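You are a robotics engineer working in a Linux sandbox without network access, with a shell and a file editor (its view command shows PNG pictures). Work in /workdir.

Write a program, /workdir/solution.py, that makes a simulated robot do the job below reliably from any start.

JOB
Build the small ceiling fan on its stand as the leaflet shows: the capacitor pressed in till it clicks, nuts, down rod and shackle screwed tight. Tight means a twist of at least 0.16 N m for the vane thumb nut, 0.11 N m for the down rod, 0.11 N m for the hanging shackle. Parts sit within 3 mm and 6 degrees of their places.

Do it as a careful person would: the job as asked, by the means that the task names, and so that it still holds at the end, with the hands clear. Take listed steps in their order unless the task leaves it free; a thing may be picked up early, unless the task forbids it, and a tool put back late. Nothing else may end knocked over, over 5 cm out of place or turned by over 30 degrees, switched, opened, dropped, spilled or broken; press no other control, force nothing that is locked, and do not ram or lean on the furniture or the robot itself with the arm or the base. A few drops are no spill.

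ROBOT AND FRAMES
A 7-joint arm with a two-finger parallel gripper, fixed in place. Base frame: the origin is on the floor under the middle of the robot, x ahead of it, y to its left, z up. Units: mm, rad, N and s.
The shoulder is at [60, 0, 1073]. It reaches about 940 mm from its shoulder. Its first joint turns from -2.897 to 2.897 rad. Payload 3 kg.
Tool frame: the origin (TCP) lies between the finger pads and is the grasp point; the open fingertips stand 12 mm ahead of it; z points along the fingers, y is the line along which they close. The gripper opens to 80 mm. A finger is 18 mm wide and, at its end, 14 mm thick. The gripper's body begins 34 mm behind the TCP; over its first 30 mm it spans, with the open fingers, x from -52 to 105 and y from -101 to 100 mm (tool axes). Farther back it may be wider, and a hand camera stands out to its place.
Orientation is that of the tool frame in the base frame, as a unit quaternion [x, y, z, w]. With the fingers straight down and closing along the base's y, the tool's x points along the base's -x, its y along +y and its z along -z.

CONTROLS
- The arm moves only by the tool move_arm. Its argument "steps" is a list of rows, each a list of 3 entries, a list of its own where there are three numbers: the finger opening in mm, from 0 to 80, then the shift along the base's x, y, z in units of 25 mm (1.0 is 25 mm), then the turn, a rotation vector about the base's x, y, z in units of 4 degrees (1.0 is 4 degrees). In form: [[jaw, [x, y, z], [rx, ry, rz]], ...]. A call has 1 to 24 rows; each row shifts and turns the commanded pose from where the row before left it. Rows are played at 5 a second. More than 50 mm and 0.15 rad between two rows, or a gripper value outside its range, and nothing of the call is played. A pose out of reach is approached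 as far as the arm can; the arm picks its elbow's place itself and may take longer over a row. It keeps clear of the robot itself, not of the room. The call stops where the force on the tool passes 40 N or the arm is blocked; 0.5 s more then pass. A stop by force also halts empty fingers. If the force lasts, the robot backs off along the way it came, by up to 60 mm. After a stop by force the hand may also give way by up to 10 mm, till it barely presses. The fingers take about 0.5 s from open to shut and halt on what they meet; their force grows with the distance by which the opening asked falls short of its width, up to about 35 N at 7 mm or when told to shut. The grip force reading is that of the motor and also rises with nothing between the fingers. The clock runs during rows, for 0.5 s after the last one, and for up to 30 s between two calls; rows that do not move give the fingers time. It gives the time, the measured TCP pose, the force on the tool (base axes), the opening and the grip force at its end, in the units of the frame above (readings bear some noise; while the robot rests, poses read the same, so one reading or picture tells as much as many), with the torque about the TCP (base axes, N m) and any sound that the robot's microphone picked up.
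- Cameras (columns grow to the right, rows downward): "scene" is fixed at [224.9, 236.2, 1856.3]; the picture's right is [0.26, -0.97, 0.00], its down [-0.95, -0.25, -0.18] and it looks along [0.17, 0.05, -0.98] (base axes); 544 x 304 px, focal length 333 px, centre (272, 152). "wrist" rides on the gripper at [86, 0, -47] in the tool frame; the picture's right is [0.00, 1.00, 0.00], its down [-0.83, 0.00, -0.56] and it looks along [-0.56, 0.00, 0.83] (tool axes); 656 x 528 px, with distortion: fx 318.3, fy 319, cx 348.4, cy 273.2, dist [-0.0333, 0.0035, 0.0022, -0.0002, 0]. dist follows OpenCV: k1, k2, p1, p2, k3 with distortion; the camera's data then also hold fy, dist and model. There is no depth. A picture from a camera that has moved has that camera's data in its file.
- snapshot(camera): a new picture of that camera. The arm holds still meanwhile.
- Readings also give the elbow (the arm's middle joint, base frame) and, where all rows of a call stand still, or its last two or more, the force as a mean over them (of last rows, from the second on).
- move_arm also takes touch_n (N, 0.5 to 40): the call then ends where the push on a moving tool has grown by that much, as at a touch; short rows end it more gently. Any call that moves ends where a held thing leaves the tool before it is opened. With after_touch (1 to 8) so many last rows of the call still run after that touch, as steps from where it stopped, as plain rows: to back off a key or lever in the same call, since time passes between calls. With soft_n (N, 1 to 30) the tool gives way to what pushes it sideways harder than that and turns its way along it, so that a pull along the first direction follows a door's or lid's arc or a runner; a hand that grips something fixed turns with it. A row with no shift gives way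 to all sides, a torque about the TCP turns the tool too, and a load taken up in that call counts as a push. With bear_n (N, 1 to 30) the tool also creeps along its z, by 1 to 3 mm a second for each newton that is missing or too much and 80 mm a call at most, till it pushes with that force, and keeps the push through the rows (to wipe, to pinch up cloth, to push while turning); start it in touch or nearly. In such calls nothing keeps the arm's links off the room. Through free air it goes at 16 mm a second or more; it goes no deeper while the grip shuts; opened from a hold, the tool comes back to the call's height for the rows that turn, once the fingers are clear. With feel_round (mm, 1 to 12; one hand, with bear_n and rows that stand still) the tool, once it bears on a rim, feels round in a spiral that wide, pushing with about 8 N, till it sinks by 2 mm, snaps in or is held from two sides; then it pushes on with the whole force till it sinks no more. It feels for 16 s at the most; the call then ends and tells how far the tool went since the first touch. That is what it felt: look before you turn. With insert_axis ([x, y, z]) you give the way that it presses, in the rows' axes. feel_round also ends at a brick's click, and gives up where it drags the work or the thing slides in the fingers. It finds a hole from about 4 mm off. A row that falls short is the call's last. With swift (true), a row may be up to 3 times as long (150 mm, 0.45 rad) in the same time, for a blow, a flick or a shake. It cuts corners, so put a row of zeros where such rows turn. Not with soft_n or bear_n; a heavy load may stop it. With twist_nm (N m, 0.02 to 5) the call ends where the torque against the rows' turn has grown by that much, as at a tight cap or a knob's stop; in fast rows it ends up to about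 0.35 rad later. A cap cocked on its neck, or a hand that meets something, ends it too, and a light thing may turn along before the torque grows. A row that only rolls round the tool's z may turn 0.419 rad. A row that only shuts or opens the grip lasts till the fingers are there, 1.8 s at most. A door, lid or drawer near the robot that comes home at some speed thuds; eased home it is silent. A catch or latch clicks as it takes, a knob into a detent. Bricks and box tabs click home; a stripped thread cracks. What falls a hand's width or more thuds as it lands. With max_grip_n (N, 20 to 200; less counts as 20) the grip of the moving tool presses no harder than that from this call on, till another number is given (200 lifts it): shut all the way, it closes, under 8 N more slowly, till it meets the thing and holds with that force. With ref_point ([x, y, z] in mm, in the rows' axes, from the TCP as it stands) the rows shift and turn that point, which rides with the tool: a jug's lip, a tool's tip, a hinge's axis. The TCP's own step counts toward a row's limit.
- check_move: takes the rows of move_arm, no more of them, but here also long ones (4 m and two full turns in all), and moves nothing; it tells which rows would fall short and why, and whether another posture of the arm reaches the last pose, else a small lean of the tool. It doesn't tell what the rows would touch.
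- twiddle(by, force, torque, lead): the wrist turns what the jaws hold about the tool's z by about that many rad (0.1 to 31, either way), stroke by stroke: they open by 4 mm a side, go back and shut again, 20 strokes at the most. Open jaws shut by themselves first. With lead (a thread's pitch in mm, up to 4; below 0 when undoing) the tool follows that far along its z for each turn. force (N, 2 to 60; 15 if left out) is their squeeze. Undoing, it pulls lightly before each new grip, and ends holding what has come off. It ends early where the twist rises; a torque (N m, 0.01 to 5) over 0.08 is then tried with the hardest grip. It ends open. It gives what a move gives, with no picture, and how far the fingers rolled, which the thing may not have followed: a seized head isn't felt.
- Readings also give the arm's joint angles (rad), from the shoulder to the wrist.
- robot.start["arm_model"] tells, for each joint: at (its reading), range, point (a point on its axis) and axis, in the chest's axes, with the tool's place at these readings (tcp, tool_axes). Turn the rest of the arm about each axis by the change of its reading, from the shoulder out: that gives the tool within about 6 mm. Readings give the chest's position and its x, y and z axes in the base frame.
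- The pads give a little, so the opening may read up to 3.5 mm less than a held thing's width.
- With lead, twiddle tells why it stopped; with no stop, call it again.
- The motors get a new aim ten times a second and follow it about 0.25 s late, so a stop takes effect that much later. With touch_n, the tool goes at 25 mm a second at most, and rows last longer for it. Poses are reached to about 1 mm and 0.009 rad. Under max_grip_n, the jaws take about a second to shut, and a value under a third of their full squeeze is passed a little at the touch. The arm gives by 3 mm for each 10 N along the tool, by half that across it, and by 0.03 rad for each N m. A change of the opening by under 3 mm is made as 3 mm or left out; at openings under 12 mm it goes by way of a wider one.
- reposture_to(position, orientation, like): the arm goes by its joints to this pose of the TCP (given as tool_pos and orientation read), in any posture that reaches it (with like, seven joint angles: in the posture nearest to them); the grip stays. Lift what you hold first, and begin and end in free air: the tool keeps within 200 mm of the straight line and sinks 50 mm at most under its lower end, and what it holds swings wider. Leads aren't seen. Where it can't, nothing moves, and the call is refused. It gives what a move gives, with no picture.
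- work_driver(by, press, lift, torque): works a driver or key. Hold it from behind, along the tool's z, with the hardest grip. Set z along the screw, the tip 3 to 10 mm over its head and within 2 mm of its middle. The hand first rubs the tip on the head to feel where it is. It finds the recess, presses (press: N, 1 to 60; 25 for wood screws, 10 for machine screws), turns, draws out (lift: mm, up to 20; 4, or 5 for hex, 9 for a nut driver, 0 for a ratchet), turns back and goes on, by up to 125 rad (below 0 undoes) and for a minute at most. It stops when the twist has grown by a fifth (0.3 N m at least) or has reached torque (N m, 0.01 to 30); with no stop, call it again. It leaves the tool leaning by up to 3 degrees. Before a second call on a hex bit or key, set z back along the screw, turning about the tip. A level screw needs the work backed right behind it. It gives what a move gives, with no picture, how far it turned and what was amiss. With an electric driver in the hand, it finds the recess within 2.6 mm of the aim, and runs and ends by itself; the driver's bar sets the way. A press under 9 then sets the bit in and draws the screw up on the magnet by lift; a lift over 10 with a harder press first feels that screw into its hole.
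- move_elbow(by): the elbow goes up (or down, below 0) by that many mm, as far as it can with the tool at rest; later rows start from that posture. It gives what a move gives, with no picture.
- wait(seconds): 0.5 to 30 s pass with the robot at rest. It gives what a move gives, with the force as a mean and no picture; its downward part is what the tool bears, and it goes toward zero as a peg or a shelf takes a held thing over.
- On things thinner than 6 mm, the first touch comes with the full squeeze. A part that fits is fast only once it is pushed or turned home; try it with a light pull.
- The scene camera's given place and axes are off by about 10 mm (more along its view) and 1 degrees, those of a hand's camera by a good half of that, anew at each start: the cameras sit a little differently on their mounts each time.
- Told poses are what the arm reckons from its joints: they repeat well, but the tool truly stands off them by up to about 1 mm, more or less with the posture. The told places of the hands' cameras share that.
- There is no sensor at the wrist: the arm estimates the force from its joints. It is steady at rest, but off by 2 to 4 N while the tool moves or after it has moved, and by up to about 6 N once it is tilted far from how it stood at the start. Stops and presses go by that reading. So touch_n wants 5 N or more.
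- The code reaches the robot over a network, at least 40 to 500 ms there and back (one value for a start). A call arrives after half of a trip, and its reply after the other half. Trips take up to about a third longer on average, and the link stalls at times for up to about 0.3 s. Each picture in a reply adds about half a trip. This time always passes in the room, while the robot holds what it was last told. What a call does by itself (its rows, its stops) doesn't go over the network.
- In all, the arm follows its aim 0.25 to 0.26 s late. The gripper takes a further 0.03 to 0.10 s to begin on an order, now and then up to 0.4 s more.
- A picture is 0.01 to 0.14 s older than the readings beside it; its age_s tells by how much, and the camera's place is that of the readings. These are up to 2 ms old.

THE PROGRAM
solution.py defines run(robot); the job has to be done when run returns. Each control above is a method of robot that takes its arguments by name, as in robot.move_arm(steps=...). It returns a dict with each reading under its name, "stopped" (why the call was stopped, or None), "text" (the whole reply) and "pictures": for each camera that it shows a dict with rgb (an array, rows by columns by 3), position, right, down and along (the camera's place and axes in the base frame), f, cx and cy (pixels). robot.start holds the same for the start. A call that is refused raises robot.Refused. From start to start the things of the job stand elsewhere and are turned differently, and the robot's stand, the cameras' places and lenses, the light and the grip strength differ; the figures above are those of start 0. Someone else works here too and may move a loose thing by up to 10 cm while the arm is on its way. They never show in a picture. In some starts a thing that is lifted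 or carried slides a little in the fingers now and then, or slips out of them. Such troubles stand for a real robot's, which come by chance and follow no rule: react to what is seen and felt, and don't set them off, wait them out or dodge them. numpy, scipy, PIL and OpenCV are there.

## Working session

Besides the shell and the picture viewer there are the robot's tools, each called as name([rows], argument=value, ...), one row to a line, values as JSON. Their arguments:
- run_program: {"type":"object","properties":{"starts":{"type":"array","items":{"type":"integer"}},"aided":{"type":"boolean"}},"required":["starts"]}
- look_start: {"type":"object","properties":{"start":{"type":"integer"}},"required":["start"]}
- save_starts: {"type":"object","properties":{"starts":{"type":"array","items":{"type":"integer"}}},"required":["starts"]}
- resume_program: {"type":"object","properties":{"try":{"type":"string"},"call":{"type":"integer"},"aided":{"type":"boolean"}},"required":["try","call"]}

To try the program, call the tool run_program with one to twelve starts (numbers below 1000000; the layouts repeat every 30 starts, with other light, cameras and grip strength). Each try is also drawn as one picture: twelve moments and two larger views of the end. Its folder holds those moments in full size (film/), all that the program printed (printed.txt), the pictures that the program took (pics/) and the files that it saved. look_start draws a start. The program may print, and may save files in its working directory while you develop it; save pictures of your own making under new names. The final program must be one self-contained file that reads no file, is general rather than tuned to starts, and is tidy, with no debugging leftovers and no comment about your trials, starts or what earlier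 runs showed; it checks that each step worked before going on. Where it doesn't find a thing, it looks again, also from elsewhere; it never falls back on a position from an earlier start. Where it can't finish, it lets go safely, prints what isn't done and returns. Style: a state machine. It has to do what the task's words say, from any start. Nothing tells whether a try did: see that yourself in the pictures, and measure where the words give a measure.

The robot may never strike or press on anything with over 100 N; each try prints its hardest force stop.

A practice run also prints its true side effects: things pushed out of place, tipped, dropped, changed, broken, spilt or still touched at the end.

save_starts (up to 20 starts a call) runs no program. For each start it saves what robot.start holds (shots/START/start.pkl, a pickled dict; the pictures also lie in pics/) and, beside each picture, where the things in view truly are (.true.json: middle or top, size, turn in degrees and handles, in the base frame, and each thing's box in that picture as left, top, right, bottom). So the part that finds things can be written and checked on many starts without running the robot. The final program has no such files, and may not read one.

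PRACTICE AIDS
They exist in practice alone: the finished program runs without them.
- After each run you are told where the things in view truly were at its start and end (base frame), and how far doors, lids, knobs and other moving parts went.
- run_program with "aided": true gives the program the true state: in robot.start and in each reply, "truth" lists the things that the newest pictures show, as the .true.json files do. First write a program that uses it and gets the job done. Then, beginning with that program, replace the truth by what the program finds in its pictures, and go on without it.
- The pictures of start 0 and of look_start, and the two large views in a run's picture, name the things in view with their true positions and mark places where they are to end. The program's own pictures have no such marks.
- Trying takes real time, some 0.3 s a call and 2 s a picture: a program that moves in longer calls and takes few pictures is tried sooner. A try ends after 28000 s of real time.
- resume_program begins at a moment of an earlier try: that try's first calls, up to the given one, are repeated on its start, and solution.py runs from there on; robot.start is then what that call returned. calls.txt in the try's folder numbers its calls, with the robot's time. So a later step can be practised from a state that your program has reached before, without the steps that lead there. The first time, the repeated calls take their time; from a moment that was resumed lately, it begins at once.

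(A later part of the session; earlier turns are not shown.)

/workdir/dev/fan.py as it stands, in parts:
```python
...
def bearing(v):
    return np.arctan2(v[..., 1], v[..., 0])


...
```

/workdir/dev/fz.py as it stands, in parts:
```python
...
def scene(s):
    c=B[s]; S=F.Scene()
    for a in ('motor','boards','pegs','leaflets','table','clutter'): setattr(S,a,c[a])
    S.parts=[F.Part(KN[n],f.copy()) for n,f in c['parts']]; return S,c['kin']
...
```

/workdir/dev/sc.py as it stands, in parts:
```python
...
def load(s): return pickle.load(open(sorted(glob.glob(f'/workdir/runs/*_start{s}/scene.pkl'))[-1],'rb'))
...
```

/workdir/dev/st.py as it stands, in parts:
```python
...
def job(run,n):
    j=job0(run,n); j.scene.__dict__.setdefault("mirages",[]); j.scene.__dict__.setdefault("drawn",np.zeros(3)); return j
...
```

```bash
cd /workdir; cat dev/wrap.py; ls runs/027_start28; sed -n 1,30p runs/027_start28/log.txt
```

```text
import pickle,sys,traceback,time,os,glob
class _P(pickle.Pickler):
    def persistent_id(s,o):
        if o is s.robot: return 'robot'
        if isinstance(o,Picture): return 'none'
        if isinstance(o,Hold): return ([('hold',k.name,i) for k in LEAFLET_ORDER for i,h in enumerate(k.holds) if h is o]+[('pinch',float(o.width))])[0]
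        if isinstance(o,Kind): return ('kind',o.name)
        if isinstance(o,type) and globals().get(o.__name__) is o and o.__module__==Job.__module__: return ('g',o.__name__)
class _U(pickle.Unpickler):
    def persistent_load(s,p):
        K={k.name:k for k in LEAFLET_ORDER}
        if p=='robot': return s.robot
        if p=='none': return None
        if p[0]=='pinch': return Hold((0,0,0),p[1],makeshift=True)
        return K[p[1]].holds[p[2]] if p[0]=='hold' else K[p[1]] if p[0]=='kind' else globals()[p[1]]
class _R:
    def __init__(s,r): s.r=r; s.start=r.start; s.Refused=r.Refused; s.n=0; s.t=0; s.truth={}; s.pics=0; s.state=''; s.last=r.start
    def __getattr__(s,name):
        f=getattr(s.r,name)
        def g(**k):
            o=f(**k); s.n+=1; s.t=o.get('time',s.t); s.last=o
            if name=='snapshot':
                if o.get('truth') is not None: s.truth=o['truth']
                if k['camera']=='wrist':
                    d=dict(o['pictures']['wrist']); rgb=d.pop('rgb'); cv2.imwrite('p/%04d.png'%s.n,rgb[:,:,::-1])
                    a=s.job.arm; pickle.dump(dict(data=d,tool=pose(-a.camera_offset)@a.told_tool(o['pictures']['wrist']),mount=a.mount,width=a.width,state=s.state,truth=o.get('truth')),open('p/%04d.pkl'%s.n,'wb'))
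            else:
                ex=[l for l in o['text'].split('\n') if not l.startswith(('chest','elbow','joint','time','tool_pos','orient','force','mean force','torque','width','gripper_force','stops so')) and l.strip()]
                opt={a:b for a,b in k.items() if a!='steps'}
                if name=='move_elbow': print('    .%d elbow'%s.n)
                elif ex or opt: print('    .%d %s'%(s.n,name[:4]),opt or '','p',np.round(o['tool_pos'],1),'F',np.round(o['force'],1),'T%.2f'%o['torque'][2],'w',o['width'],'j3 %.2f j7 %.2f'%(o['joint angles'][2],o['joint angles'][6]),' | '.join(l.split('; the commanded')[0].replace('the force on the tool changed by as much as was asked','touch').replace('the twist at the wrist rose to the torque asked for','TIGHT') for l in ex)[:200])
            return o
        return g
def _spy(name,show):
    f=globals()[name]
    def g(*a,**k):
        r=f(*a,**k); show(r,*a,**k); return r
    globals()[name]=g
def _deg(T): return np.degrees(turn_vector(T[:3,:3])).round(1)
def run(robot):
    sys.stdout=open("log.txt","w",buffering=1); np.set_printoptions(precision=2,suppress=True,linewidth=220)
    os.makedirs('p',exist_ok=True); os.makedirs('s',exist_ok=True)
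    R=_R(robot); state=State.FIND_FAN
    if robot.start['time']>1:
        f=open('/workdir/dev/resume.txt').read().strip(); u=_U(open(f,'rb')); u.robot=R; job,name,R.n=u.load(); state=State[name.upper()]
        job.arm.read(robot.start); print('RESUMED',f,name)
    else:
        job=Job(R); pickle.dump({k:v for k,v in robot.start.items() if k!='pictures'},open('start.pkl','wb'))
    R.job=job
    _spy('seen_grip',lambda r,k,g,p: print('    grip: part moved in hand',(inverse(r[0])@g)[:3,3],_deg(inverse(r[0])@g),'score %.2f'%r[1]))
    def ref(r,shape,frame,pics,st=None,*a,**k):
        if (st is ABOUT_THERE or st is NEARLY_THERE or shape is ROD and R.state=='fit' and a) and R.state in('take','fit','check'): print('    seen',R.state,place(r[0],shape.middle)-place(frame,shape.middle),_deg(r[0]@inverse(frame)),'score %.2f'%r[1])
    _spy('refine',ref)
    of=Lookout.on_fan
    def on_fan(s,part):
        f=of(s,part)
        if f is not None: e=inverse(s.scene.seat(part.kind,part.seat))@f; print('    on fan',e[:3,3],'tilt %.1f'%np.degrees(tilt(e)))
        return f
    Lookout.on_fan=on_fan
    def wrap_state(name):
        f=getattr(Job,name)
        def g(s):
            if R.state and name=='set_aside' and R.state=='leave': return f(s)
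            R.state=name; m=s.move
            p=_P(open('s/%04d_%s.pkl'%(R.n,name),'wb')); p.robot=R; p.dump((s,name,R.n)); del p
            d=''
            if m is not None and name in('inspect','take','fit','set_aside','tighten','check'):
                d='%s %s t%.0f'%(m.part.kind.name,m.part.middle.round(),np.degrees(tilt(m.part.frame)))
                if name=='take': d+=' H%d lean %.0f/%.0f cost %.1f seat %s let %.0f'%((m.part.kind.holds+(m.hold,)).index(m.hold),*[np.degrees(length(yaw_and_lean(T)[1])) for T in (m.tool,m.goal@m.grip)],m.cost,m.seat,m.part.lettering)
            if name!='choose': print('%d t=%.0f cpu=%.0f %s %s'%(R.n,R.t,time.process_time(),name.upper(),d))
            return f(s)
        setattr(Job,name,g)
    for st in State:
        if st is not State.END: wrap_state(st.name.lower())
    sb=Job.set_back
    Job.set_back=lambda s,w: sb(s,'!! '+w)
    if os.path.exists('/workdir/dev/hook.py'): exec(open('/workdir/dev/hook.py').read(),globals()|locals())
    try: job.run(state)
    except Exception: traceback.print_exc(file=sys.stdout)
    import resource
    msg='END setbacks %d calls %d cpu %.0f MB %.0f done %d'%(job.setbacks,R.n,time.process_time(),resource.getrusage(0).ru_maxrss/1e3,sum(p.done for p in job.scene.parts))
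    print(msg); print(msg,file=sys.__stdout__)
calls.txt
film
film.png
log.txt
p
pics
printed.txt
s
solution.py
start.pkl
0 t=0 cpu=0 FIND_FAN 
23 t=56 cpu=8 SURVEY 
37 t=117 cpu=30 DRAW_STAND 
    .39 move {'touch_n': 8} p [639.1 538.7 827.5] F [-2.1  3.7  1.3] T-0.15 w 22.6 j3 0.12 j7 0.00 
!! the stand did not come along
52 t=157 cpu=32 DRAW_STAND 
    .54 move {'touch_n': 8} p [614.7 517.1 828.1] F [-2.5  2.9  1.3] T-0.15 w 22.3 j3 0.10 j7 -0.25 
67 t=194 cpu=34 INSPECT vane [389. 624. 766.] t0
74 t=211 cpu=42 TAKE vane [389. 624. 766.] t0 H0 lean 8/8 cost 4.4 seat 2 let 0
    seen take [ 0.33 -0.04  0.  ] [ 0.  -0.  -0.1] score 0.84
    .77 move {'touch_n': 8} p [349.5 588.2 776.3] F [-0.4  2.2 -0.5] T-0.14 w 31.2 j3 0.02 j7 0.50 
83 t=234 cpu=42 FIT vane [390. 624. 766.] t0
   INJECT vane at 0.98 [753. 456. 854.]
!! fit: the part has slipped out of the fingers
85 t=241 cpu=42 RECOVER 
87 t=243 cpu=42 REGAIN 
96 t=268 cpu=43 SEEK 
!! no vane can be taken
!! no vane can be taken
133 t=378 cpu=81 DRAW_STAND 
    .135 move {'touch_n': 8} p [609.  511.8 827.3] F [-0.3  1.8  0. ] T0.10 w 22.1 j3 0.10 j7 -0.25 
148 t=427 cpu=85 DRAW_STAND 
    .150 move {'touch_n': 8} p [588.6 543.9 827.3] F [0.1 1.5 0. ] T-0.07 w 22.3 j3 0.06 j7 -0.23 
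!! the stand did not come along
163 t=467 cpu=90 DRAW_STAND 
    .165 move {'touch_n': 8} p [601.9 521.  827.7] F [-2.5  2.  -0.4] T-0.24 w 22.1 j3 0.03 j7 -0.27 
!! the stand did not come along
178 t=507 cpu=94 DRAW_STAND 
    .180 move {'touch_n': 8} p [602.  521.2 828.2] F [ 0.4  2.  -1. ] T-0.06 w 22.1 j3 0.03 j7 -0.27 
!! the stand did not come along
```

```bash
cd /workdir; cat src/50_arm.py
```

```text
# ----------------------------------------------------------------------------- the arm

def pointing_down(yaw, lean=np.zeros(3)):
    """Tool axes with the camera on the side opposite to `yaw`, then leant by a rotation vector."""
    return turn(lean) @ about(Z, yaw) @ np.diag([-1.0, 1.0, -1.0])


def yaw_and_lean(tool):
    lean = swing(-Z, tool[..., :3, 2])
    return bearing(-(turn(-lean) @ tool[..., :3, :3])[..., 0]), lean


class Kinematics:
    """Foretells the arm's posture for many tool poses at once."""

    def __init__(self, start):
        model, chest = start["arm_model"], np.array(start["chest position"])
        self.rest, self.range = np.array(model["at"]), np.array(model["range"])
        self.points, self.axes = np.array(model["point"]) + chest, unit(model["axis"])
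        self.tool = pose(model["tcp"] + chest, turn(turn_vector(np.array(model["tool_axes"]).T)))
        self.shoulder = self.points[1]
        points, _, tool = self.forward(np.zeros((1, 7)))
        self.upper_arm, self.forearm, self.hand = np.diff([*points[0, [1, 3, 5]], tool[0, :3, 3]], axis=0)
        self.reach = length(self.upper_arm) + length(self.forearm)

    def forward(self, joints):
        """The joints' points and axes and the tool's pose."""
        frame, points, axes = pose(np.zeros((len(joints), 3))), [], []
        for point, axis, change in zip(self.points, self.axes, (joints - self.rest).T):
            points.append(frame[:, :3, :3] @ point + frame[:, :3, 3])
            axes.append(frame[:, :3, :3] @ axis)
            rotation = about(axis, change)
            frame = frame @ pose(point - rotation @ point, rotation)
        return np.stack(points, 1), np.stack(axes, 1), frame @ self.tool

    def wrist(self, tools, last_joint):
        """Where the wrist is, seen from the shoulder."""
        hand = self.hand[0] * heading(-last_joint) + self.hand[2] * Z
        return tools[:, :3, 3] - (tools[:, :3, :3] @ hand[..., None])[..., 0] - self.shoulder

    def postures(self, tools):
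        """Joint angles for each tool pose, with the elbow on top, and whether they reach it.

        The wrist's place sets the arm's joints and these the hand's; a few rounds make the two agree.
        """
        upper, fore = length(self.upper_arm), length(self.forearm)
        upper_kink, fore_kink = (np.arctan2(link[0], link[2]) for link in (self.upper_arm, self.forearm))
        wrist = tools[:, :3, 3] - self.hand[2] * tools[:, :3, 2] - self.shoulder
        for _ in range(10):
            bend = np.arccos(np.clip((length(wrist) ** 2 - upper ** 2 - fore ** 2) / (2 * upper * fore), -1, 1))
            lift = np.arccos(unit(wrist)[:, 2]) - np.arctan2(fore * np.sin(bend), upper + fore * np.cos(bend))
            facing, pitch = bearing(wrist), (lift + bend - fore_kink)[:, None]
            along = heading(facing) * np.sin(pitch) + Z * np.cos(pitch)
            across = heading(facing + np.pi / 2)
            rest = np.stack([np.cross(across, along), across, along], 1) @ tools[:, :3, :3]
            last = wrap(np.arctan2(rest[:, 2, 1], -rest[:, 2, 0]), self.range[6].mean())
            before, wrist = wrist, self.wrist(tools, last)
        joints = np.c_[facing, lift - upper_kink, 0 * bend, bend + upper_kink - fore_kink,
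                       bearing(rest[:, :, 2]), np.arccos(np.clip(rest[:, 2, 2], -1, 1)), last]
        allowed = np.clip(joints, *self.range.T)
        return allowed, (allowed == joints).all(1) & (length(wrist - before) < 1) & (bend > 0)

    def drawn_in(self, tools):
        """The poses, each drawn toward the shoulder as far as it takes to bring it in reach."""
        wrist = self.wrist(tools, self.postures(tools)[0][:, 6])
        farthest = np.sqrt(np.maximum((self.reach - 6) ** 2 - wrist[:, 2] ** 2, 0))
        return pose(heading(bearing(wrist)) * np.minimum(farthest - length(wrist[:, :2]), 0)[:, None]) @ tools

    def at_ease(self, joints, wrist, angle, distance):
        """Whether the postures keep that far from the joints' stops, a straight wrist and a stretched arm."""
        room = np.minimum(joints - self.range[:, 0], self.range[:, 1] - joints).min(1)
        room = np.minimum(room, joints[:, 5] - 0.1)
        return (room > angle) & (length(wrist - self.shoulder) < self.reach - distance)

    def links(self, joints):
        """The middles of the balls that wrap the wrist and the forearm, and the wrist's own middle."""
        points, axes, tool = self.forward(joints)
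        elbow, wrist, across = points[:, 3], points[:, 5], axes[:, 5]
        flange = tool[:, :3, 3] - 210 * tool[:, :3, 2]
        forearm = [wrist + (elbow - wrist) * share + across * side for share in (0, 0.25, 0.5) for side in (-60, 60)]
        return np.stack([flange, wrist, *forearm], 1), wrist


class Trouble(Exception):
    """A step did not work."""


class Slipped(Trouble):
    """The held part has left the fingers."""


class Arm:
    """The robot's controls in terms of poses. `load` are the points of a held part in the tool's frame."""

    STILL = [[0, 0, 0], [0, 0, 0]]

    def __init__(self, robot):
        self.robot, self.kinematics = robot, Kinematics(robot.start)
        self.opening, self.mount = 80.0, CAMERA_MOUNT
        self.load, self.least_width = None, 0.0
        self.read(robot.start)
        self.camera_offset = self.told_tool(robot.start["pictures"]["wrist"])[:3, 3] - self.position

    @staticmethod
    def told_tool(picture):
        return told_camera(picture) @ inverse(CAMERA_MOUNT)

    def read(self, reply):
        self.position = np.array(reply["tool_pos"], float)
        self.tool = pose(self.position, Rotation.from_quat(reply["orientation"]).as_matrix())
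        self.joints, self.elbow, self.width = np.array(reply["joint angles"]), reply["elbow"], reply["width"]
        self.stopped, self.text = reply["stopped"], reply["text"]
        if self.load is not None and self.width < self.least_width:
            self.load = None
            raise Slipped("the part has slipped out of the fingers")

    def heard(self, sound):
        return any("heard" in line and sound in line for line in self.text.splitlines())

    def rows(self, start, poses):
        rows = []
        for goal in poses:
            shift, rotation = (goal - start)[:3, 3], turn_vector(goal[:3, :3] @ start[:3, :3].T)
            rows.append([float(self.opening), (shift / 25).tolist(), (rotation / (4 * DEG)).tolist()])
            start = goal
        return rows

    def play(self, rows, **options):
        self.read(self.robot.move_arm(steps=rows, **options))

    def follow(self, poses, stride=45.0, **options):
        """Go through the poses by straight lines. Tells whether the arm went on to the end."""
        path = [self.tool]
        for goal in poses:
            start = path[-1]
            shift, rotation = (goal - start)[:3, 3], turn_vector(goal[:3, :3] @ start[:3, :3].T)
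            count = int(max(length(shift) / stride, length(rotation) / 0.135)) + 1
            shares = np.arange(1, count + 1)[:, None] / count
            path.extend(pose(start[:3, 3] + shares * shift, turn(shares * rotation) @ start[:3, :3]))
        for first in range(1, len(path), 24):
            self.play(self.rows(self.tool if first == 1 else path[first - 1], path[first:first + 24]), **options)
            if self.stopped:
                return False
        return True

    def settle(self, goal):
        """Go to a pose nearby, and take up what is left of the way."""
        for _ in range(4):
            if not self.follow([goal], 20.0):
                raise Trouble(self.stopped)
            error = inverse(self.tool) @ goal
            if length(error[:3, 3]) < 0.3 and length(turn_vector(error[:3, :3])) < 0.003:
                return

    def travel(self, goal, heights):
        """Go to a pose over all that is in the way, and come to rest there.

        The elbow is kept up. An empty hand whose wrist has bent over backward on the way starts anew.
        """
        for again in (False, True):
            if again:
                self.unwind()
            self.raise_elbow()
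            arrived = self.follow([*route(self, goal, heights), goal, goal], 45.0 if self.load is None else 30.0)
            if not arrived or self.load is not None or self.joints[5] > 0:
                break
        if not arrived or length(self.position - goal[:3, 3]) > 8:
            raise Trouble(self.stopped or "a pose is out of reach")
        self.raise_elbow()

    def raise_elbow(self):
        highest = self.kinematics.forward(self.kinematics.postures(self.tool[None])[0])[0][0, 3, 2]
        if self.elbow[2] < highest - 14:
            self.read(self.robot.move_elbow(by=300))

    def unwind(self, height=TABLE + 450):
        """If a joint is near its stop, take an easy posture high over the table."""
        kinematics = self.kinematics
        if not kinematics.at_ease(self.joints[None], kinematics.shoulder, 0.1, 0)[0]:
            facing = bearing(self.position - kinematics.shoulder)
            self.follow([raised(self.tool, max(height - self.position[2], 0))])
            tool = pose(kinematics.shoulder * (1, 1, 0) + 480 * heading(facing) + height * Z, pointing_down(facing))
            self.read(self.robot.reposture_to(
                position=tool[:3, 3].tolist(), orientation=Rotation.from_matrix(tool[:3, :3]).as_quat().tolist(),
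                like=kinematics.postures(tool[None])[0][0].tolist()))

    def sink(self, depth, touch, stride=1.5):
        """Go straight down until the tool is touched with that force. Tells whether it was."""
        return not self.follow([raised(self.tool, -depth)], stride, touch_n=touch)

    def feel_round(self, force):
        """Feel round for the hole, pushing straight down."""
        self.play([[float(self.opening), *self.STILL]] * 3, bear_n=force, feel_round=4, insert_axis=[0, 0, -1])

    def grip(self, opening):
        self.opening, self.load = opening, None
        self.play([[float(opening), *self.STILL]] * 2)

    def twiddle(self, thread, torque):
        """Screw on what is between the fingers by some turns. Tells whether it has come tight.

        It ends open and in an easy posture; a wrist near its stop goes back by half a turn.
        """
        opening = self.opening
        self.read(self.robot.twiddle(by=31, lead=thread.pitch, force=thread.squeeze, torque=torque))
        tight, self.opening = "rose to the torque" in self.text, self.width
        if self.width < opening - 3:
            self.grip(opening + 3)
        low, high = self.kinematics.range[6]
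        if not low + 0.4 < self.joints[6] < high - 0.4:
            back = np.sign((low + high) / 2 - self.joints[6]) * np.array([0.5, 1]) * np.pi
            self.follow(self.tool @ pose(axes=about(Z, back)))
        self.raise_elbow()
        return tight

    def picture(self):
        data = self.robot.snapshot(camera="wrist")["pictures"]["wrist"]
        tool = pose(-self.camera_offset) @ self.told_tool(data)
        return Picture(data, tool @ self.mount, tool, self.width)
```

```bash
cd /workdir; sed -n '36,56p;132,166p' runs/027_start28/calls.txt | cut -c1-260
```

```text
36 116.8 s move_arm
37 116.8 s snapshot
38 124.2 s move_arm
39 126.1 s move_arm
40 127.3 s move_arm
41 130.9 s move_arm
42 132.5 s move_arm
43 133.3 s move_arm
44 136.3 s move_arm
45 136.4 s snapshot
46 141.3 s move_arm
47 141.4 s snapshot
48 146.9 s move_arm
49 152.3 s move_arm
50 152.4 s snapshot
51 156.9 s move_arm
52 157.0 s snapshot
53 163.3 s move_arm
54 165.3 s move_arm
55 166.5 s move_arm
56 167.9 s move_arm
132 377.7 s move_arm
133 377.8 s snapshot
134 398.3 s move_arm
135 400.3 s move_arm
136 401.5 s move_arm
137 405.5 s move_arm
138 406.9 s move_arm
139 407.7 s move_arm
140 410.7 s move_arm
141 410.8 s snapshot
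142 416.3 s move_arm
143 419.9 s move_arm
144 420.0 s snapshot
145 422.9 s move_arm
146 423.0 s snapshot
147 426.7 s move_arm
148 426.8 s snapshot
149 435.1 s move_arm
150 437.1 s move_arm
151 438.3 s move_arm
152 441.5 s move_arm
153 442.9 s move_arm
154 443.8 s move_arm
155 446.9 s move_arm
156 447.0 s snapshot
157 451.9 s move_arm
158 451.9 s snapshot
159 457.5 s move_arm
160 462.9 s move_arm
161 462.9 s snapshot
162 467.4 s move_arm
163 467.5 s snapshot
164 476.0 s move_arm
165 478.0 s move_arm
166 479.2 s move_arm
```

```bash
cd /workdir; cat src/85_eyes.py; cat dev/st.py
```

```text
# -------------------------------------------------------------------------- looking about

class Lookout:
    """Takes the wrist camera round the table and keeps the scene up to date."""

    ALL_ROUND = ((180, 25), (90, 25), (0, 12), (-90, 25))
    MOTOR_VIEWS = ((180, 0, 230), (90, 35, 190), (0, 25, 190), (-90, 35, 190), (180, 55, 190), (180, 30, 160))
    CLOSE_SIDES = ((120, 32), (-120, 32), (180, 45), (60, 30), (-60, 30), (0, 25), (180, 0), (90, 50), (-90, 50))
    TALLEST = TABLE + 270

    def __init__(self, arm, scene):
        self.arm, self.scene, self.overviews = arm, scene, []
        self.shoulder = arm.kinematics.shoulder

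    def look(self, target, distance, sides, heights):
        """Pictures of a point from sides given as (degrees round from the far side, degrees of slant)."""
        pictures = []
        for azimuth, slant in sides:
            tool = viewpoint(self.arm, heights, target, distance,
                             bearing(target - self.shoulder) + azimuth * DEG, slant * DEG)
            if tool is not None:
                self.arm.travel(tool, heights)
                pictures.append(self.arm.picture())
        return pictures

    def within_reach(self, spots):
        distance = length((spots - self.shoulder)[:, :2])
        return spots[(distance > 280) & (distance < 1000)]

    def guess_motor(self):
        """Where the fixed camera seems to show the motor, and the score."""
        data = self.arm.robot.snapshot(camera="scene")["pictures"]["scene"]
        picture = Picture(data, told_camera(data))
        spots = self.within_reach(patch(self.shoulder, 1000, 8, [TABLE]))
        frames = search(MOTOR, about(Z, circle(20) / 3), spots[picture.shows(spots)], [picture], 5, 8, apart=60)
        return best_fit(MOTOR, frames, [picture], STANDING, reaches=(3, 2))

    def find_motor(self):
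        """Find the motor and the leaflet roughly, from high up. The arm steps aside if it is in the way."""
        heights = HeightMap([], self.TALLEST)
        facing = bearing(self.arm.position - self.shoulder)
        for aside in (0.8, -0.8, 1.5, -1.5, 0):
            guess, score = self.guess_motor()
            if score > 0.6:
                self.overviews = self.look(guess[:3, 3] - 72 * Z, 520, [(180, 15)], heights)
                frames = search(MOTOR, about(Z, circle(30) / 3), patch(guess[:3, 3], 72, 4, [TABLE]), self.overviews, 4, 3)
                motor, score = best_fit(MOTOR, frames, self.overviews, spring((10, 10, 10), (0.01, 0.01, 0.3)))
                if score > 0.5:
                    break
            turned = np.clip(facing + aside, -2.2, 2.2)
            self.arm.travel(pose(self.shoulder + 450 * heading(turned) + 60 * Z, pointing_down(turned)), heights)
        else:
            raise Trouble("the motor does not show")
        self.scene.motor = raised(levelled(motor), MOTOR_TOP - motor[2, 3])
        for side in (0.6, -0.6):
            beside = self.shoulder + about(Z, side) @ (guess[:3, 3] - self.shoulder) * 0.96
            self.overviews += self.look(np.r_[beside[:2], TABLE], 520, [(180, 15)], heights)
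        self.find_leaflet(spare=30)

    def find_leaflet(self, spare=0.0):
        """Enter the leaflet, `spare` nearer than it shows. Unseen, it is reckoned with all along the back."""
        motor = self.scene.motor[:3, 3] - 72 * Z
        outward = bearing(motor - self.shoulder)
        spots = patch(motor + 250 * heading(outward), 240, 6, [TABLE])
        frames = search(LEAFLET, about(Z, outward + np.arange(-50, 51, 2) * DEG), spots, self.overviews, 5, 6)
        frame, score = best_fit(LEAFLET, frames, self.overviews, STANDING, self.scene.bodies(), reaches=(8, 5, 3, 2))
        assumed = pose(motor, about(Z, outward)) @ pose([(150, -200, 0), (150, 200, 0)])
        self.scene.leaflets = [frame @ pose(-spare * X)] if score > 0.55 else list(assumed)

    def measure_motor(self):
        """Measure the motor closely, and with it the camera's place on the hand and the colour of white."""
        scene, pictures = self.scene, []
        heights = scene.heights()
        heights.tops = np.maximum(heights.tops, np.float32(TABLE + 180) * (
            length(grid(*map(np.arange, heights.SIZE)) - np.array(heights.cells(scene.motor[:3, 3])))
            .reshape(heights.SIZE) > 190 / heights.CELL))
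        for azimuth, slant, distance in self.MOTOR_VIEWS:
            pictures += self.look(scene.motor[:3, 3], distance, [(azimuth, slant)], heights)
        frame, score = calibrate(MOTOR, scene.motor, pictures)
        if score < 0.55 or len(pictures) < 4:
            raise Trouble("the motor does not show")
        frame = best_fit(MOTOR, frame @ turns(3), pictures, STANDING)[0]
        for picture in self.overviews:
            picture.camera = picture.tool @ inverse(pictures[0].tool) @ pictures[0].camera
        scene.motor = calibrate(MOTOR, frame, pictures + self.overviews, reaches=(12, 8, 6, 4, 3, 2, 2))[0]
        self.arm.mount = inverse(pictures[0].tool) @ pictures[0].camera
        scene.white = np.median(np.vstack([picture.tints(place(frame, ring(62, 0))) for picture in pictures]), 0)
        self.find_leaflet()

    def find_boards(self):
        """Find the two boards, the vanes' first, and the bare table."""
        scene, pictures = self.scene, self.overviews
        spots = self.within_reach(patch(scene.motor[:3, 3], 600, 6, [TABLE]))
        spots = spots[np.abs(length(spots - scene.motor[:3, 3]) - 400) < 190]
        fits = [refine(BOARD, frame, pictures, STANDING)
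                for frame in search(BOARD, about(Z, circle(30) / 4), spots, pictures, 5, 5, apart=200)]
        wooden = [(frame, score) for frame, score in fits if score > 0.5 and self.share(frame, WOOD) > 0.5]
        if len(wooden) < 2:
            raise Trouble("the boards do not show")
        boards = [frame for frame, _ in sorted(wooden, key=lambda fit: -fit[1])[:2]]
        scene.boards = sorted(boards, key=lambda board: -self.share(board, RED_BROWN))
        self.map_table(self.within_reach(patch(scene.motor[:3, 3], 700, 5, [TABLE])))

    def share(self, board, tints):
        """The share of a board's top that has such a colour."""
        spots = place(board, patch((0, 0), 110, 5, [0]))
        return np.concatenate([self.scene.coloured(tints, picture.tints(spots)[picture.shows(spots)])
                               for picture in self.overviews]).mean()

    def map_table(self, spots):
        """Note which spots of a grid are bare table, by its colour round the stand, and well off its edges.

        Whatever lies past the vanes' board is no part of the job, and is kept clear of as clutter.
        """
        scene, motor = self.scene, self.scene.motor[:3, 3]
        sample = place(scene.motor, np.vstack([radius * heading(circle(3)) - 72 * Z for radius in (130, 140)]))
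        colour = np.median(self.overviews[0].tints(sample), 0)
        alike = np.any([(np.abs(picture.tints(spots) - colour) < (0.1, 0.16, 1.2)).all(1) & picture.shows(spots)
                        for picture in self.overviews], 0)
        cells = tuple(np.round((spots - spots.min(0))[:, :2] / 5).astype(int).T)
        bare = np.zeros([index.max() + 1 for index in cells], np.uint8)
        bare[cells] = alike | (scene.floor().gap(spots[:, None], 24) < 0)
        inland = cv2.distanceTransform(np.pad(bare, 1), cv2.DIST_L2, 3)[1:-1, 1:-1][cells]
        scene.table = spots[alike & (inland > 13) & (cells[0] % 5 == 0) & (cells[1] % 5 == 0)]
        local = place(inverse(scene.boards[0]), spots)
        past = (np.abs(local[:, :2]).max(1) > 135) & (length(local) < 350) & (
            length(spots - motor) > length(scene.boards[0][:3, 3] - motor) + 60)
        scene.clutter = spots[past & ~alike] + 22 * Z

    def survey(self, centre, kinds, half=210, sides=ALL_ROUND):
        """Look over the table round a point: correct or forget the loose parts there, and find new ones."""
        scene = self.scene
        pictures = self.look(centre, 330, sides, scene.heights(wary=True))
        scene.review(pictures, centre, half)
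        spots = self.within_reach(patch(centre, half, 4, [TABLE]))
        faint = [scene.find(kind, spots, pictures)[:4] for kind in scene.missing() if kind in kinds and pictures]
        for part in itertools.chain(*faint):
            if part.kind in scene.missing() and not scene.taken(part.kind, part.frame):
                scene.parts.append(part)
                if not self.examine(part):
                    scene.mirages.append(scene.parts.pop())

    def survey_boards(self):
        vanes, others = (board[:3, 3] for board in self.scene.boards)
        self.survey(others, EASIEST_SEEN_FIRST[1:])
        self.survey(vanes, [VANES], 150, [(120, 20), (-120, 20)])
        self.scene.mark_pegs()

    def follow_motor(self):
        """Measure the motor again, also if it has been moved."""
        scene = self.scene
        pictures = self.look(scene.motor[:3, 3], 330, self.ALL_ROUND, HeightMap([], self.TALLEST))
        frame, score = refine(MOTOR, scene.motor, pictures, STANDING, scene.bodies()[1:], reaches=(8, 5, 3, 2))
        if score < 0.55:
            frames = search(MOTOR, about(Z, circle(30) / 3), patch(scene.motor[:3, 3], 140, 4, [TABLE]), pictures, 3, 3)
            frames = [raised(frame, MOTOR_TOP - frame[2, 3]) @ third for frame in frames for third in turns(3)]
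            frame, score = best_fit(MOTOR, frames, pictures, STANDING)
        if score < 0.4:
            raise Trouble("the motor does not show")
        scene.move_motor(frame)

    def close_views(self, part):
        """Pictures of a part from close by, each from another side from which it is not hidden."""
        scene, heights, eyes = self.scene, self.scene.heights(wary=True), []
        for least_shown, (azimuth, slant) in itertools.product((0.75, 0.4), self.CLOSE_SIDES):
            tool = viewpoint(self.arm, heights, part.middle, 150 + part.kind.shape.radius,
                             bearing(part.middle - self.shoulder) + azimuth * DEG, slant * DEG)
            if tool is None:
                continue
            eye = (tool @ self.arm.mount)[:3, 3]
            apart = all(unit(eye - part.middle) @ unit(other - part.middle) < np.cos(28 * DEG) for other in eyes)
            if apart and unhidden(scene.outline(part, eye), eye, scene.bodies(part)).mean() > least_shown:
                eyes.append(eye)
                self.arm.travel(tool, heights)
                yield self.arm.picture()

    def examine(self, part):
        """Measure a loose part from close by. Gives the pictures, or none if they do not bear it out."""
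        scene, kind, views = self.scene, part.kind, self.close_views(part)
        pictures = list(itertools.islice(views, 2))
        fits = [scene.measure(part, pictures), scene.fit_near(kind, part.middle, 6, pictures, part)] if pictures else []
        frame, score = max(fits[:1] if kind is CAPACITORS else fits, key=lambda fit: fit[1], default=(None, 0.0))
        if not scene.believable(kind, frame, score, pictures, part):
            return []
        part.frame = frame
        if kind is CAPACITORS:
            part.lettering += sum(lettering(frame, picture) for picture in pictures)
            while abs(part.lettering) < 6 and (picture := next(views, None)):
                part.lettering += lettering(scene.glimpse(part, picture)[0], picture)
            if part.lettering < 0:
                part.frame, part.lettering = spun(kind.shape, frame, X, np.pi), -part.lettering
        return pictures

    def inspect(self, part):
        """Measure a loose part closely, or forget it. A first look from higher up shows if things were moved."""
        scene, known = self.scene, len(self.scene.parts)
        scene.review(self.look(part.middle, 320, [(180, 15)], scene.heights(wary=True)), part.middle, 220)
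        if len(scene.parts) < known:
            return
        if pictures := self.examine(part):
            part.inspected = True
            scene.review(pictures, part.middle, 130)
        else:
            scene.forget(part)

    def on_fan(self, part):
        """Where a part that was put on its seat shows, at any height on the way down, or None."""
        scene, kind = self.scene, part.kind
        part.frame = pose(scene.seat(kind, part.seat)[:3, 3], part.frame[:3, :3])
        pictures = list(itertools.islice(self.close_views(part), 2))
        frame, score = refine(MOTOR, scene.motor, pictures, ABOUT_THERE, scene.bodies()[1:])
        if score > 0.5 and not kind.slides and kind is not SHACKLES:
            scene.move_motor(frame)
        seat, screens = scene.seat(kind, part.seat), scene.bodies(part)
        spins = turns(36)[:18] if kind is SHACKLES else turns(1)
        for levels in ([0.0], np.arange(2, kind.entry + 3, 2)):
            frames = np.concatenate([raised(seat, level) @ spins for level in levels])
            rough = match(kind.shape, frames[:, :3, :3], place(frames, kind.shape.middle[None]), pictures, 1.5)
            frame, score = best_fit(kind.shape, frames[np.argsort(-rough[:, 0])[:3]], pictures, SEATED, screens)
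            if score > kind.least_score and scene.looks_like(kind, frame, pictures):
                return frame
        return None


import pickle,glob,cv2,numpy as np,fan as F,ds
from fan import *
class U(pickle.Unpickler):
    def persistent_load(s,p):
        K={k.name:k for k in F.LEAFLET_ORDER}
        if p in('robot','none'): return None
        if p[0]=='pinch': return Hold((0,0,0),p[1],makeshift=True)
        return K[p[1]].holds[p[2]] if p[0]=='hold' else K[p[1]] if p[0]=='kind' else getattr(F,p[1])
def job(run,n):
    j=job0(run,n); j.scene.__dict__.setdefault("mirages",[]); j.scene.__dict__.setdefault("drawn",np.zeros(3)); return j
def job0(run,n):
    f=sorted(g for g in glob.glob(f'/workdir/runs/{run}/s/*.pkl') if int(g.split('/')[-1][:4])<=n)
    k=[g for g in f if g.split('/')[-1][:4]==f[-1].split('/')[-1][:4]]; k=[g for g in k if 'choose' not in g] or k
    return U(open(k[-1],'rb')).load()[0]
def pic(run,n):
    d=pickle.load(open(f'/workdir/runs/{run}/p/{n:04d}.pkl','rb')); d['data']['rgb']=cv2.imread(f'/workdir/runs/{run}/p/{n:04d}.png')[:,:,::-1]
    p=F.Picture(d['data'],d['tool']@d['mount'],d['tool'],d['width']); p.info=d; return p
def nums(run): return [int(g.split('/')[-1][:4]) for g in sorted(glob.glob(f'/workdir/runs/{run}/p/*.pkl'))]
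```

```bash
cd /workdir/dev; cat > t60.py <<'E'
from st import *
np.set_printoptions(precision=1,suppress=True,linewidth=200)
def tr(run,n):
    d=pickle.load(open(f'/workdir/runs/{run}/p/{n:04d}.pkl','rb'))
    t=d['truth']
    if not t: return None
    th=t if isinstance(t,list) else t.get('wrist',t)
    return th
for run,ns in (('027_start28',(37,52,67,133,148,163,178,193)),('027_start16',(42,57,261,276,291,306))):
    for n in ns:
        j=job(run,n)
        t=tr(run,n)
        m=[x for x in (t if isinstance(t,list) else t.get('things',[])) if 'motor' in str(x.get('name')) and 'canopy' not in str(x.get('name'))] if t else None
        print(run,n,'motor',j.scene.motor[:3,3],'yaw %.1f'%np.degrees(bearing(j.scene.motor[:3,0])),'shift',j.shift,'drawn',j.scene.drawn, [ {k:v for k,v in x.items() if k!='box'} for x in m or []])
E
OMP_NUM_THREADS=1 python t60.py; grep -n "def move_motor" -A16 ../src/70_scene.py; grep -n "def shifted" -A14 ../src/70_scene.py
```

```text
027_start28 37 motor [639.4 539.  812. ] yaw 47.3 shift [-32.2 -30.    0. ] drawn [32.2 30.  -0. ] [{'name': 'fan motor', 'centre': [615.0, 512.0, 785.0], 'size': [332.0, 287.0, 90.0], 'yaw': -43.0, 'tilt': 0, 'foot_top_z': [740.0, 830.0]}]
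027_start28 52 motor [614.3 516.7 812. ] yaw 47.2 shift [-7.2 -7.6 -0. ] drawn [7.2 7.6 0. ] [{'name': 'fan motor', 'centre': [590.0, 490.0, 785.0], 'size': [332.0, 287.0, 90.0], 'yaw': -43.0, 'tilt': 0, 'foot_top_z': [740.0, 830.0]}]
027_start28 67 motor [608.9 511.9 812. ] yaw 46.9 shift [-7.2 -7.6 -0. ] drawn [0. 0. 0.] [{'name': 'fan motor', 'centre': [585.0, 485.0, 785.0], 'size': [332.0, 287.0, 90.0], 'yaw': -43.0, 'tilt': 0, 'foot_top_z': [740.0, 830.0]}]
027_start28 133 motor [609.1 511.8 812. ] yaw 46.9 shift [-24.   41.6   0. ] drawn [0. 0. 0.] [{'name': 'fan motor', 'centre': [585.0, 485.0, 785.0], 'size': [332.0, 287.0, 90.0], 'yaw': -43.0, 'tilt': 0, 'foot_top_z': [740.0, 830.0]}]
027_start28 148 motor [588.7 544.1 812. ] yaw 48.2 shift [ 20.4 -32.3  -0. ] drawn [-20.4  32.3   0. ] [{'name': 'fan motor', 'centre': [565.0, 517.0, 785.0], 'size': [332.0, 287.0, 90.0], 'yaw': -42.0, 'tilt': 0, 'foot_top_z': [740.0, 830.0]}]
027_start28 163 motor [602.  521.2 812. ] yaw 47.0 shift [ 7.1 -9.4 -0. ] drawn [-7.1  9.4  0. ] [{'name': 'fan motor', 'centre': [578.0, 494.0, 785.0], 'size': [332.0, 287.0, 90.0], 'yaw': -43.0, 'tilt': 0, 'foot_top_z': [740.0, 830.0]}]
027_start28 178 motor [601.9 521.1 812. ] yaw 47.0 shift [ 7.2 -9.3 -0. ] drawn [-7.2  9.3  0. ] [{'name': 'fan motor', 'centre': [578.0, 494.0, 785.0], 'size': [332.0, 287.0, 90.0], 'yaw': -43.0, 'tilt': 0, 'foot_top_z': [740.0, 830.0]}]
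027_start28 193 motor [601.8 521.  812. ] yaw 47.0 shift [ 7.2 -9.3 -0. ] drawn [-7.2  9.3  0. ] [{'name': 'fan motor', 'centre': [578.0, 494.0, 785.0], 'size': [332.0, 287.0, 90.0], 'yaw': -43.0, 'tilt': 0, 'foot_top_z': [740.0, 830.0]}]
027_start16 42 motor [623.6 523.9 812. ] yaw 45.6 shift [-40.5 -17.1   0. ] drawn [40.5 17.1 -0. ] [{'name': 'fan motor', 'centre': [598.0, 499.0, 785.0], 'size': [332.0, 287.0, 90.0], 'yaw': -44.0, 'tilt': 0, 'foot_top_z': [740.0, 830.0]}]
027_start16 57 motor [590.8 508.7 812. ] yaw 43.1 shift [-40.5 -17.1   0. ] drawn [0. 0. 0.] [{'name': 'fan motor', 'centre': [564.0, 485.0, 785.0], 'size': [332.0, 287.0, 90.0], 'yaw': -47.0, 'tilt': 0, 'foot_top_z': [740.0, 830.0]}]
027_start16 261 motor [590.9 508.6 812. ] yaw 43.1 shift [ 18.4 -15.4   0. ] drawn [0. 0. 0.] [{'name': 'fan motor', 'centre': [564.0, 485.0, 785.0], 'size': [332.0, 287.0, 90.0], 'yaw': -47.0, 'tilt': 0, 'foot_top_z': [740.0, 830.0]}]
027_start16 276 motor [601.5 500.3 812. ] yaw 41.8 shift [-10.6   8.3  -0. ] drawn [10.6 -8.3  0. ] [{'name': 'fan motor', 'centre': [574.0, 477.0, 785.0], 'size': [332.0, 287.0, 90.0], 'yaw': -48.0, 'tilt': 0, 'foot_top_z': [740.0, 830.0]}]
027_start16 291 motor [601.1 500.5 812. ] yaw 41.9 shift [-10.3   8.1  -0. ] drawn [10.3 -8.1  0. ] [{'name': 'fan motor', 'centre': [573.0, 477.0, 785.0], 'size': [332.0, 287.0, 90.0], 'yaw': -48.0, 'tilt': 0, 'foot_top_z': [740.0, 830.0]}]
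027_start16 306 motor [601.2 500.5 812. ] yaw 41.9 shift [-10.3   8.1  -0. ] drawn [10.3 -8.1  0. ] [{'name': 'fan motor', 'centre': [574.0, 477.0, 785.0], 'size': [332.0, 287.0, 90.0], 'yaw': -48.0, 'tilt': 0, 'foot_top_z': [740.0, 830.0]}]
103:    def move_motor(self, frame):
104-        for part in self.parts:
105-            if part.seat is not None:
106-                part.frame = frame @ inverse(self.motor) @ part.frame
107-        self.motor = frame
108-
109-    def shifted(self, shift):
110-        """The scene as it would be with the stand drawn by that much."""
111-        scene = copy.copy(self)
112-        scene.parts = [part if part.seat is None else copy.copy(part) for part in self.parts]
113-        scene.drawn = self.drawn + shift
114-        scene.move_motor(pose(shift) @ self.motor)
115-        return scene
116-
117-    def floor(self, kind=None, upper=False):
118-        """The heights at which a part of that kind lies: table, boards, stand and motor; if `upper`, also the vanes."""
119-        boards = [(BOARD, raised(board, (kind is VANES) * (VANE_RESTS - BOARD_TOP))) for board in self.boards]
109:    def shifted(self, shift):
110-        """The scene as it would be with the stand drawn by that much."""
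111-        scene = copy.copy(self)
112-        scene.parts = [part if part.seat is None else copy.copy(part) for part in self.parts]
113-        scene.drawn = self.drawn + shift
114-        scene.move_motor(pose(shift) @ self.motor)
115-        return scene
116-
117-    def floor(self, kind=None, upper=False):
118-        """The heights at which a part of that kind lies: table, boards, stand and motor; if `upper`, also the vanes."""
119-        boards = [(BOARD, raised(board, (kind is VANES) * (VANE_RESTS - BOARD_TOP))) for board in self.boards]
120-        vanes = [(VANE, part.frame) for part in self.of_kind(VANES) if upper and part.seat is not None]
121-        return HeightMap(cloud(boards + vanes + [(MOTOR_AND_FEET, self.motor)]))
122-
123-    def mark_pegs(self):
```

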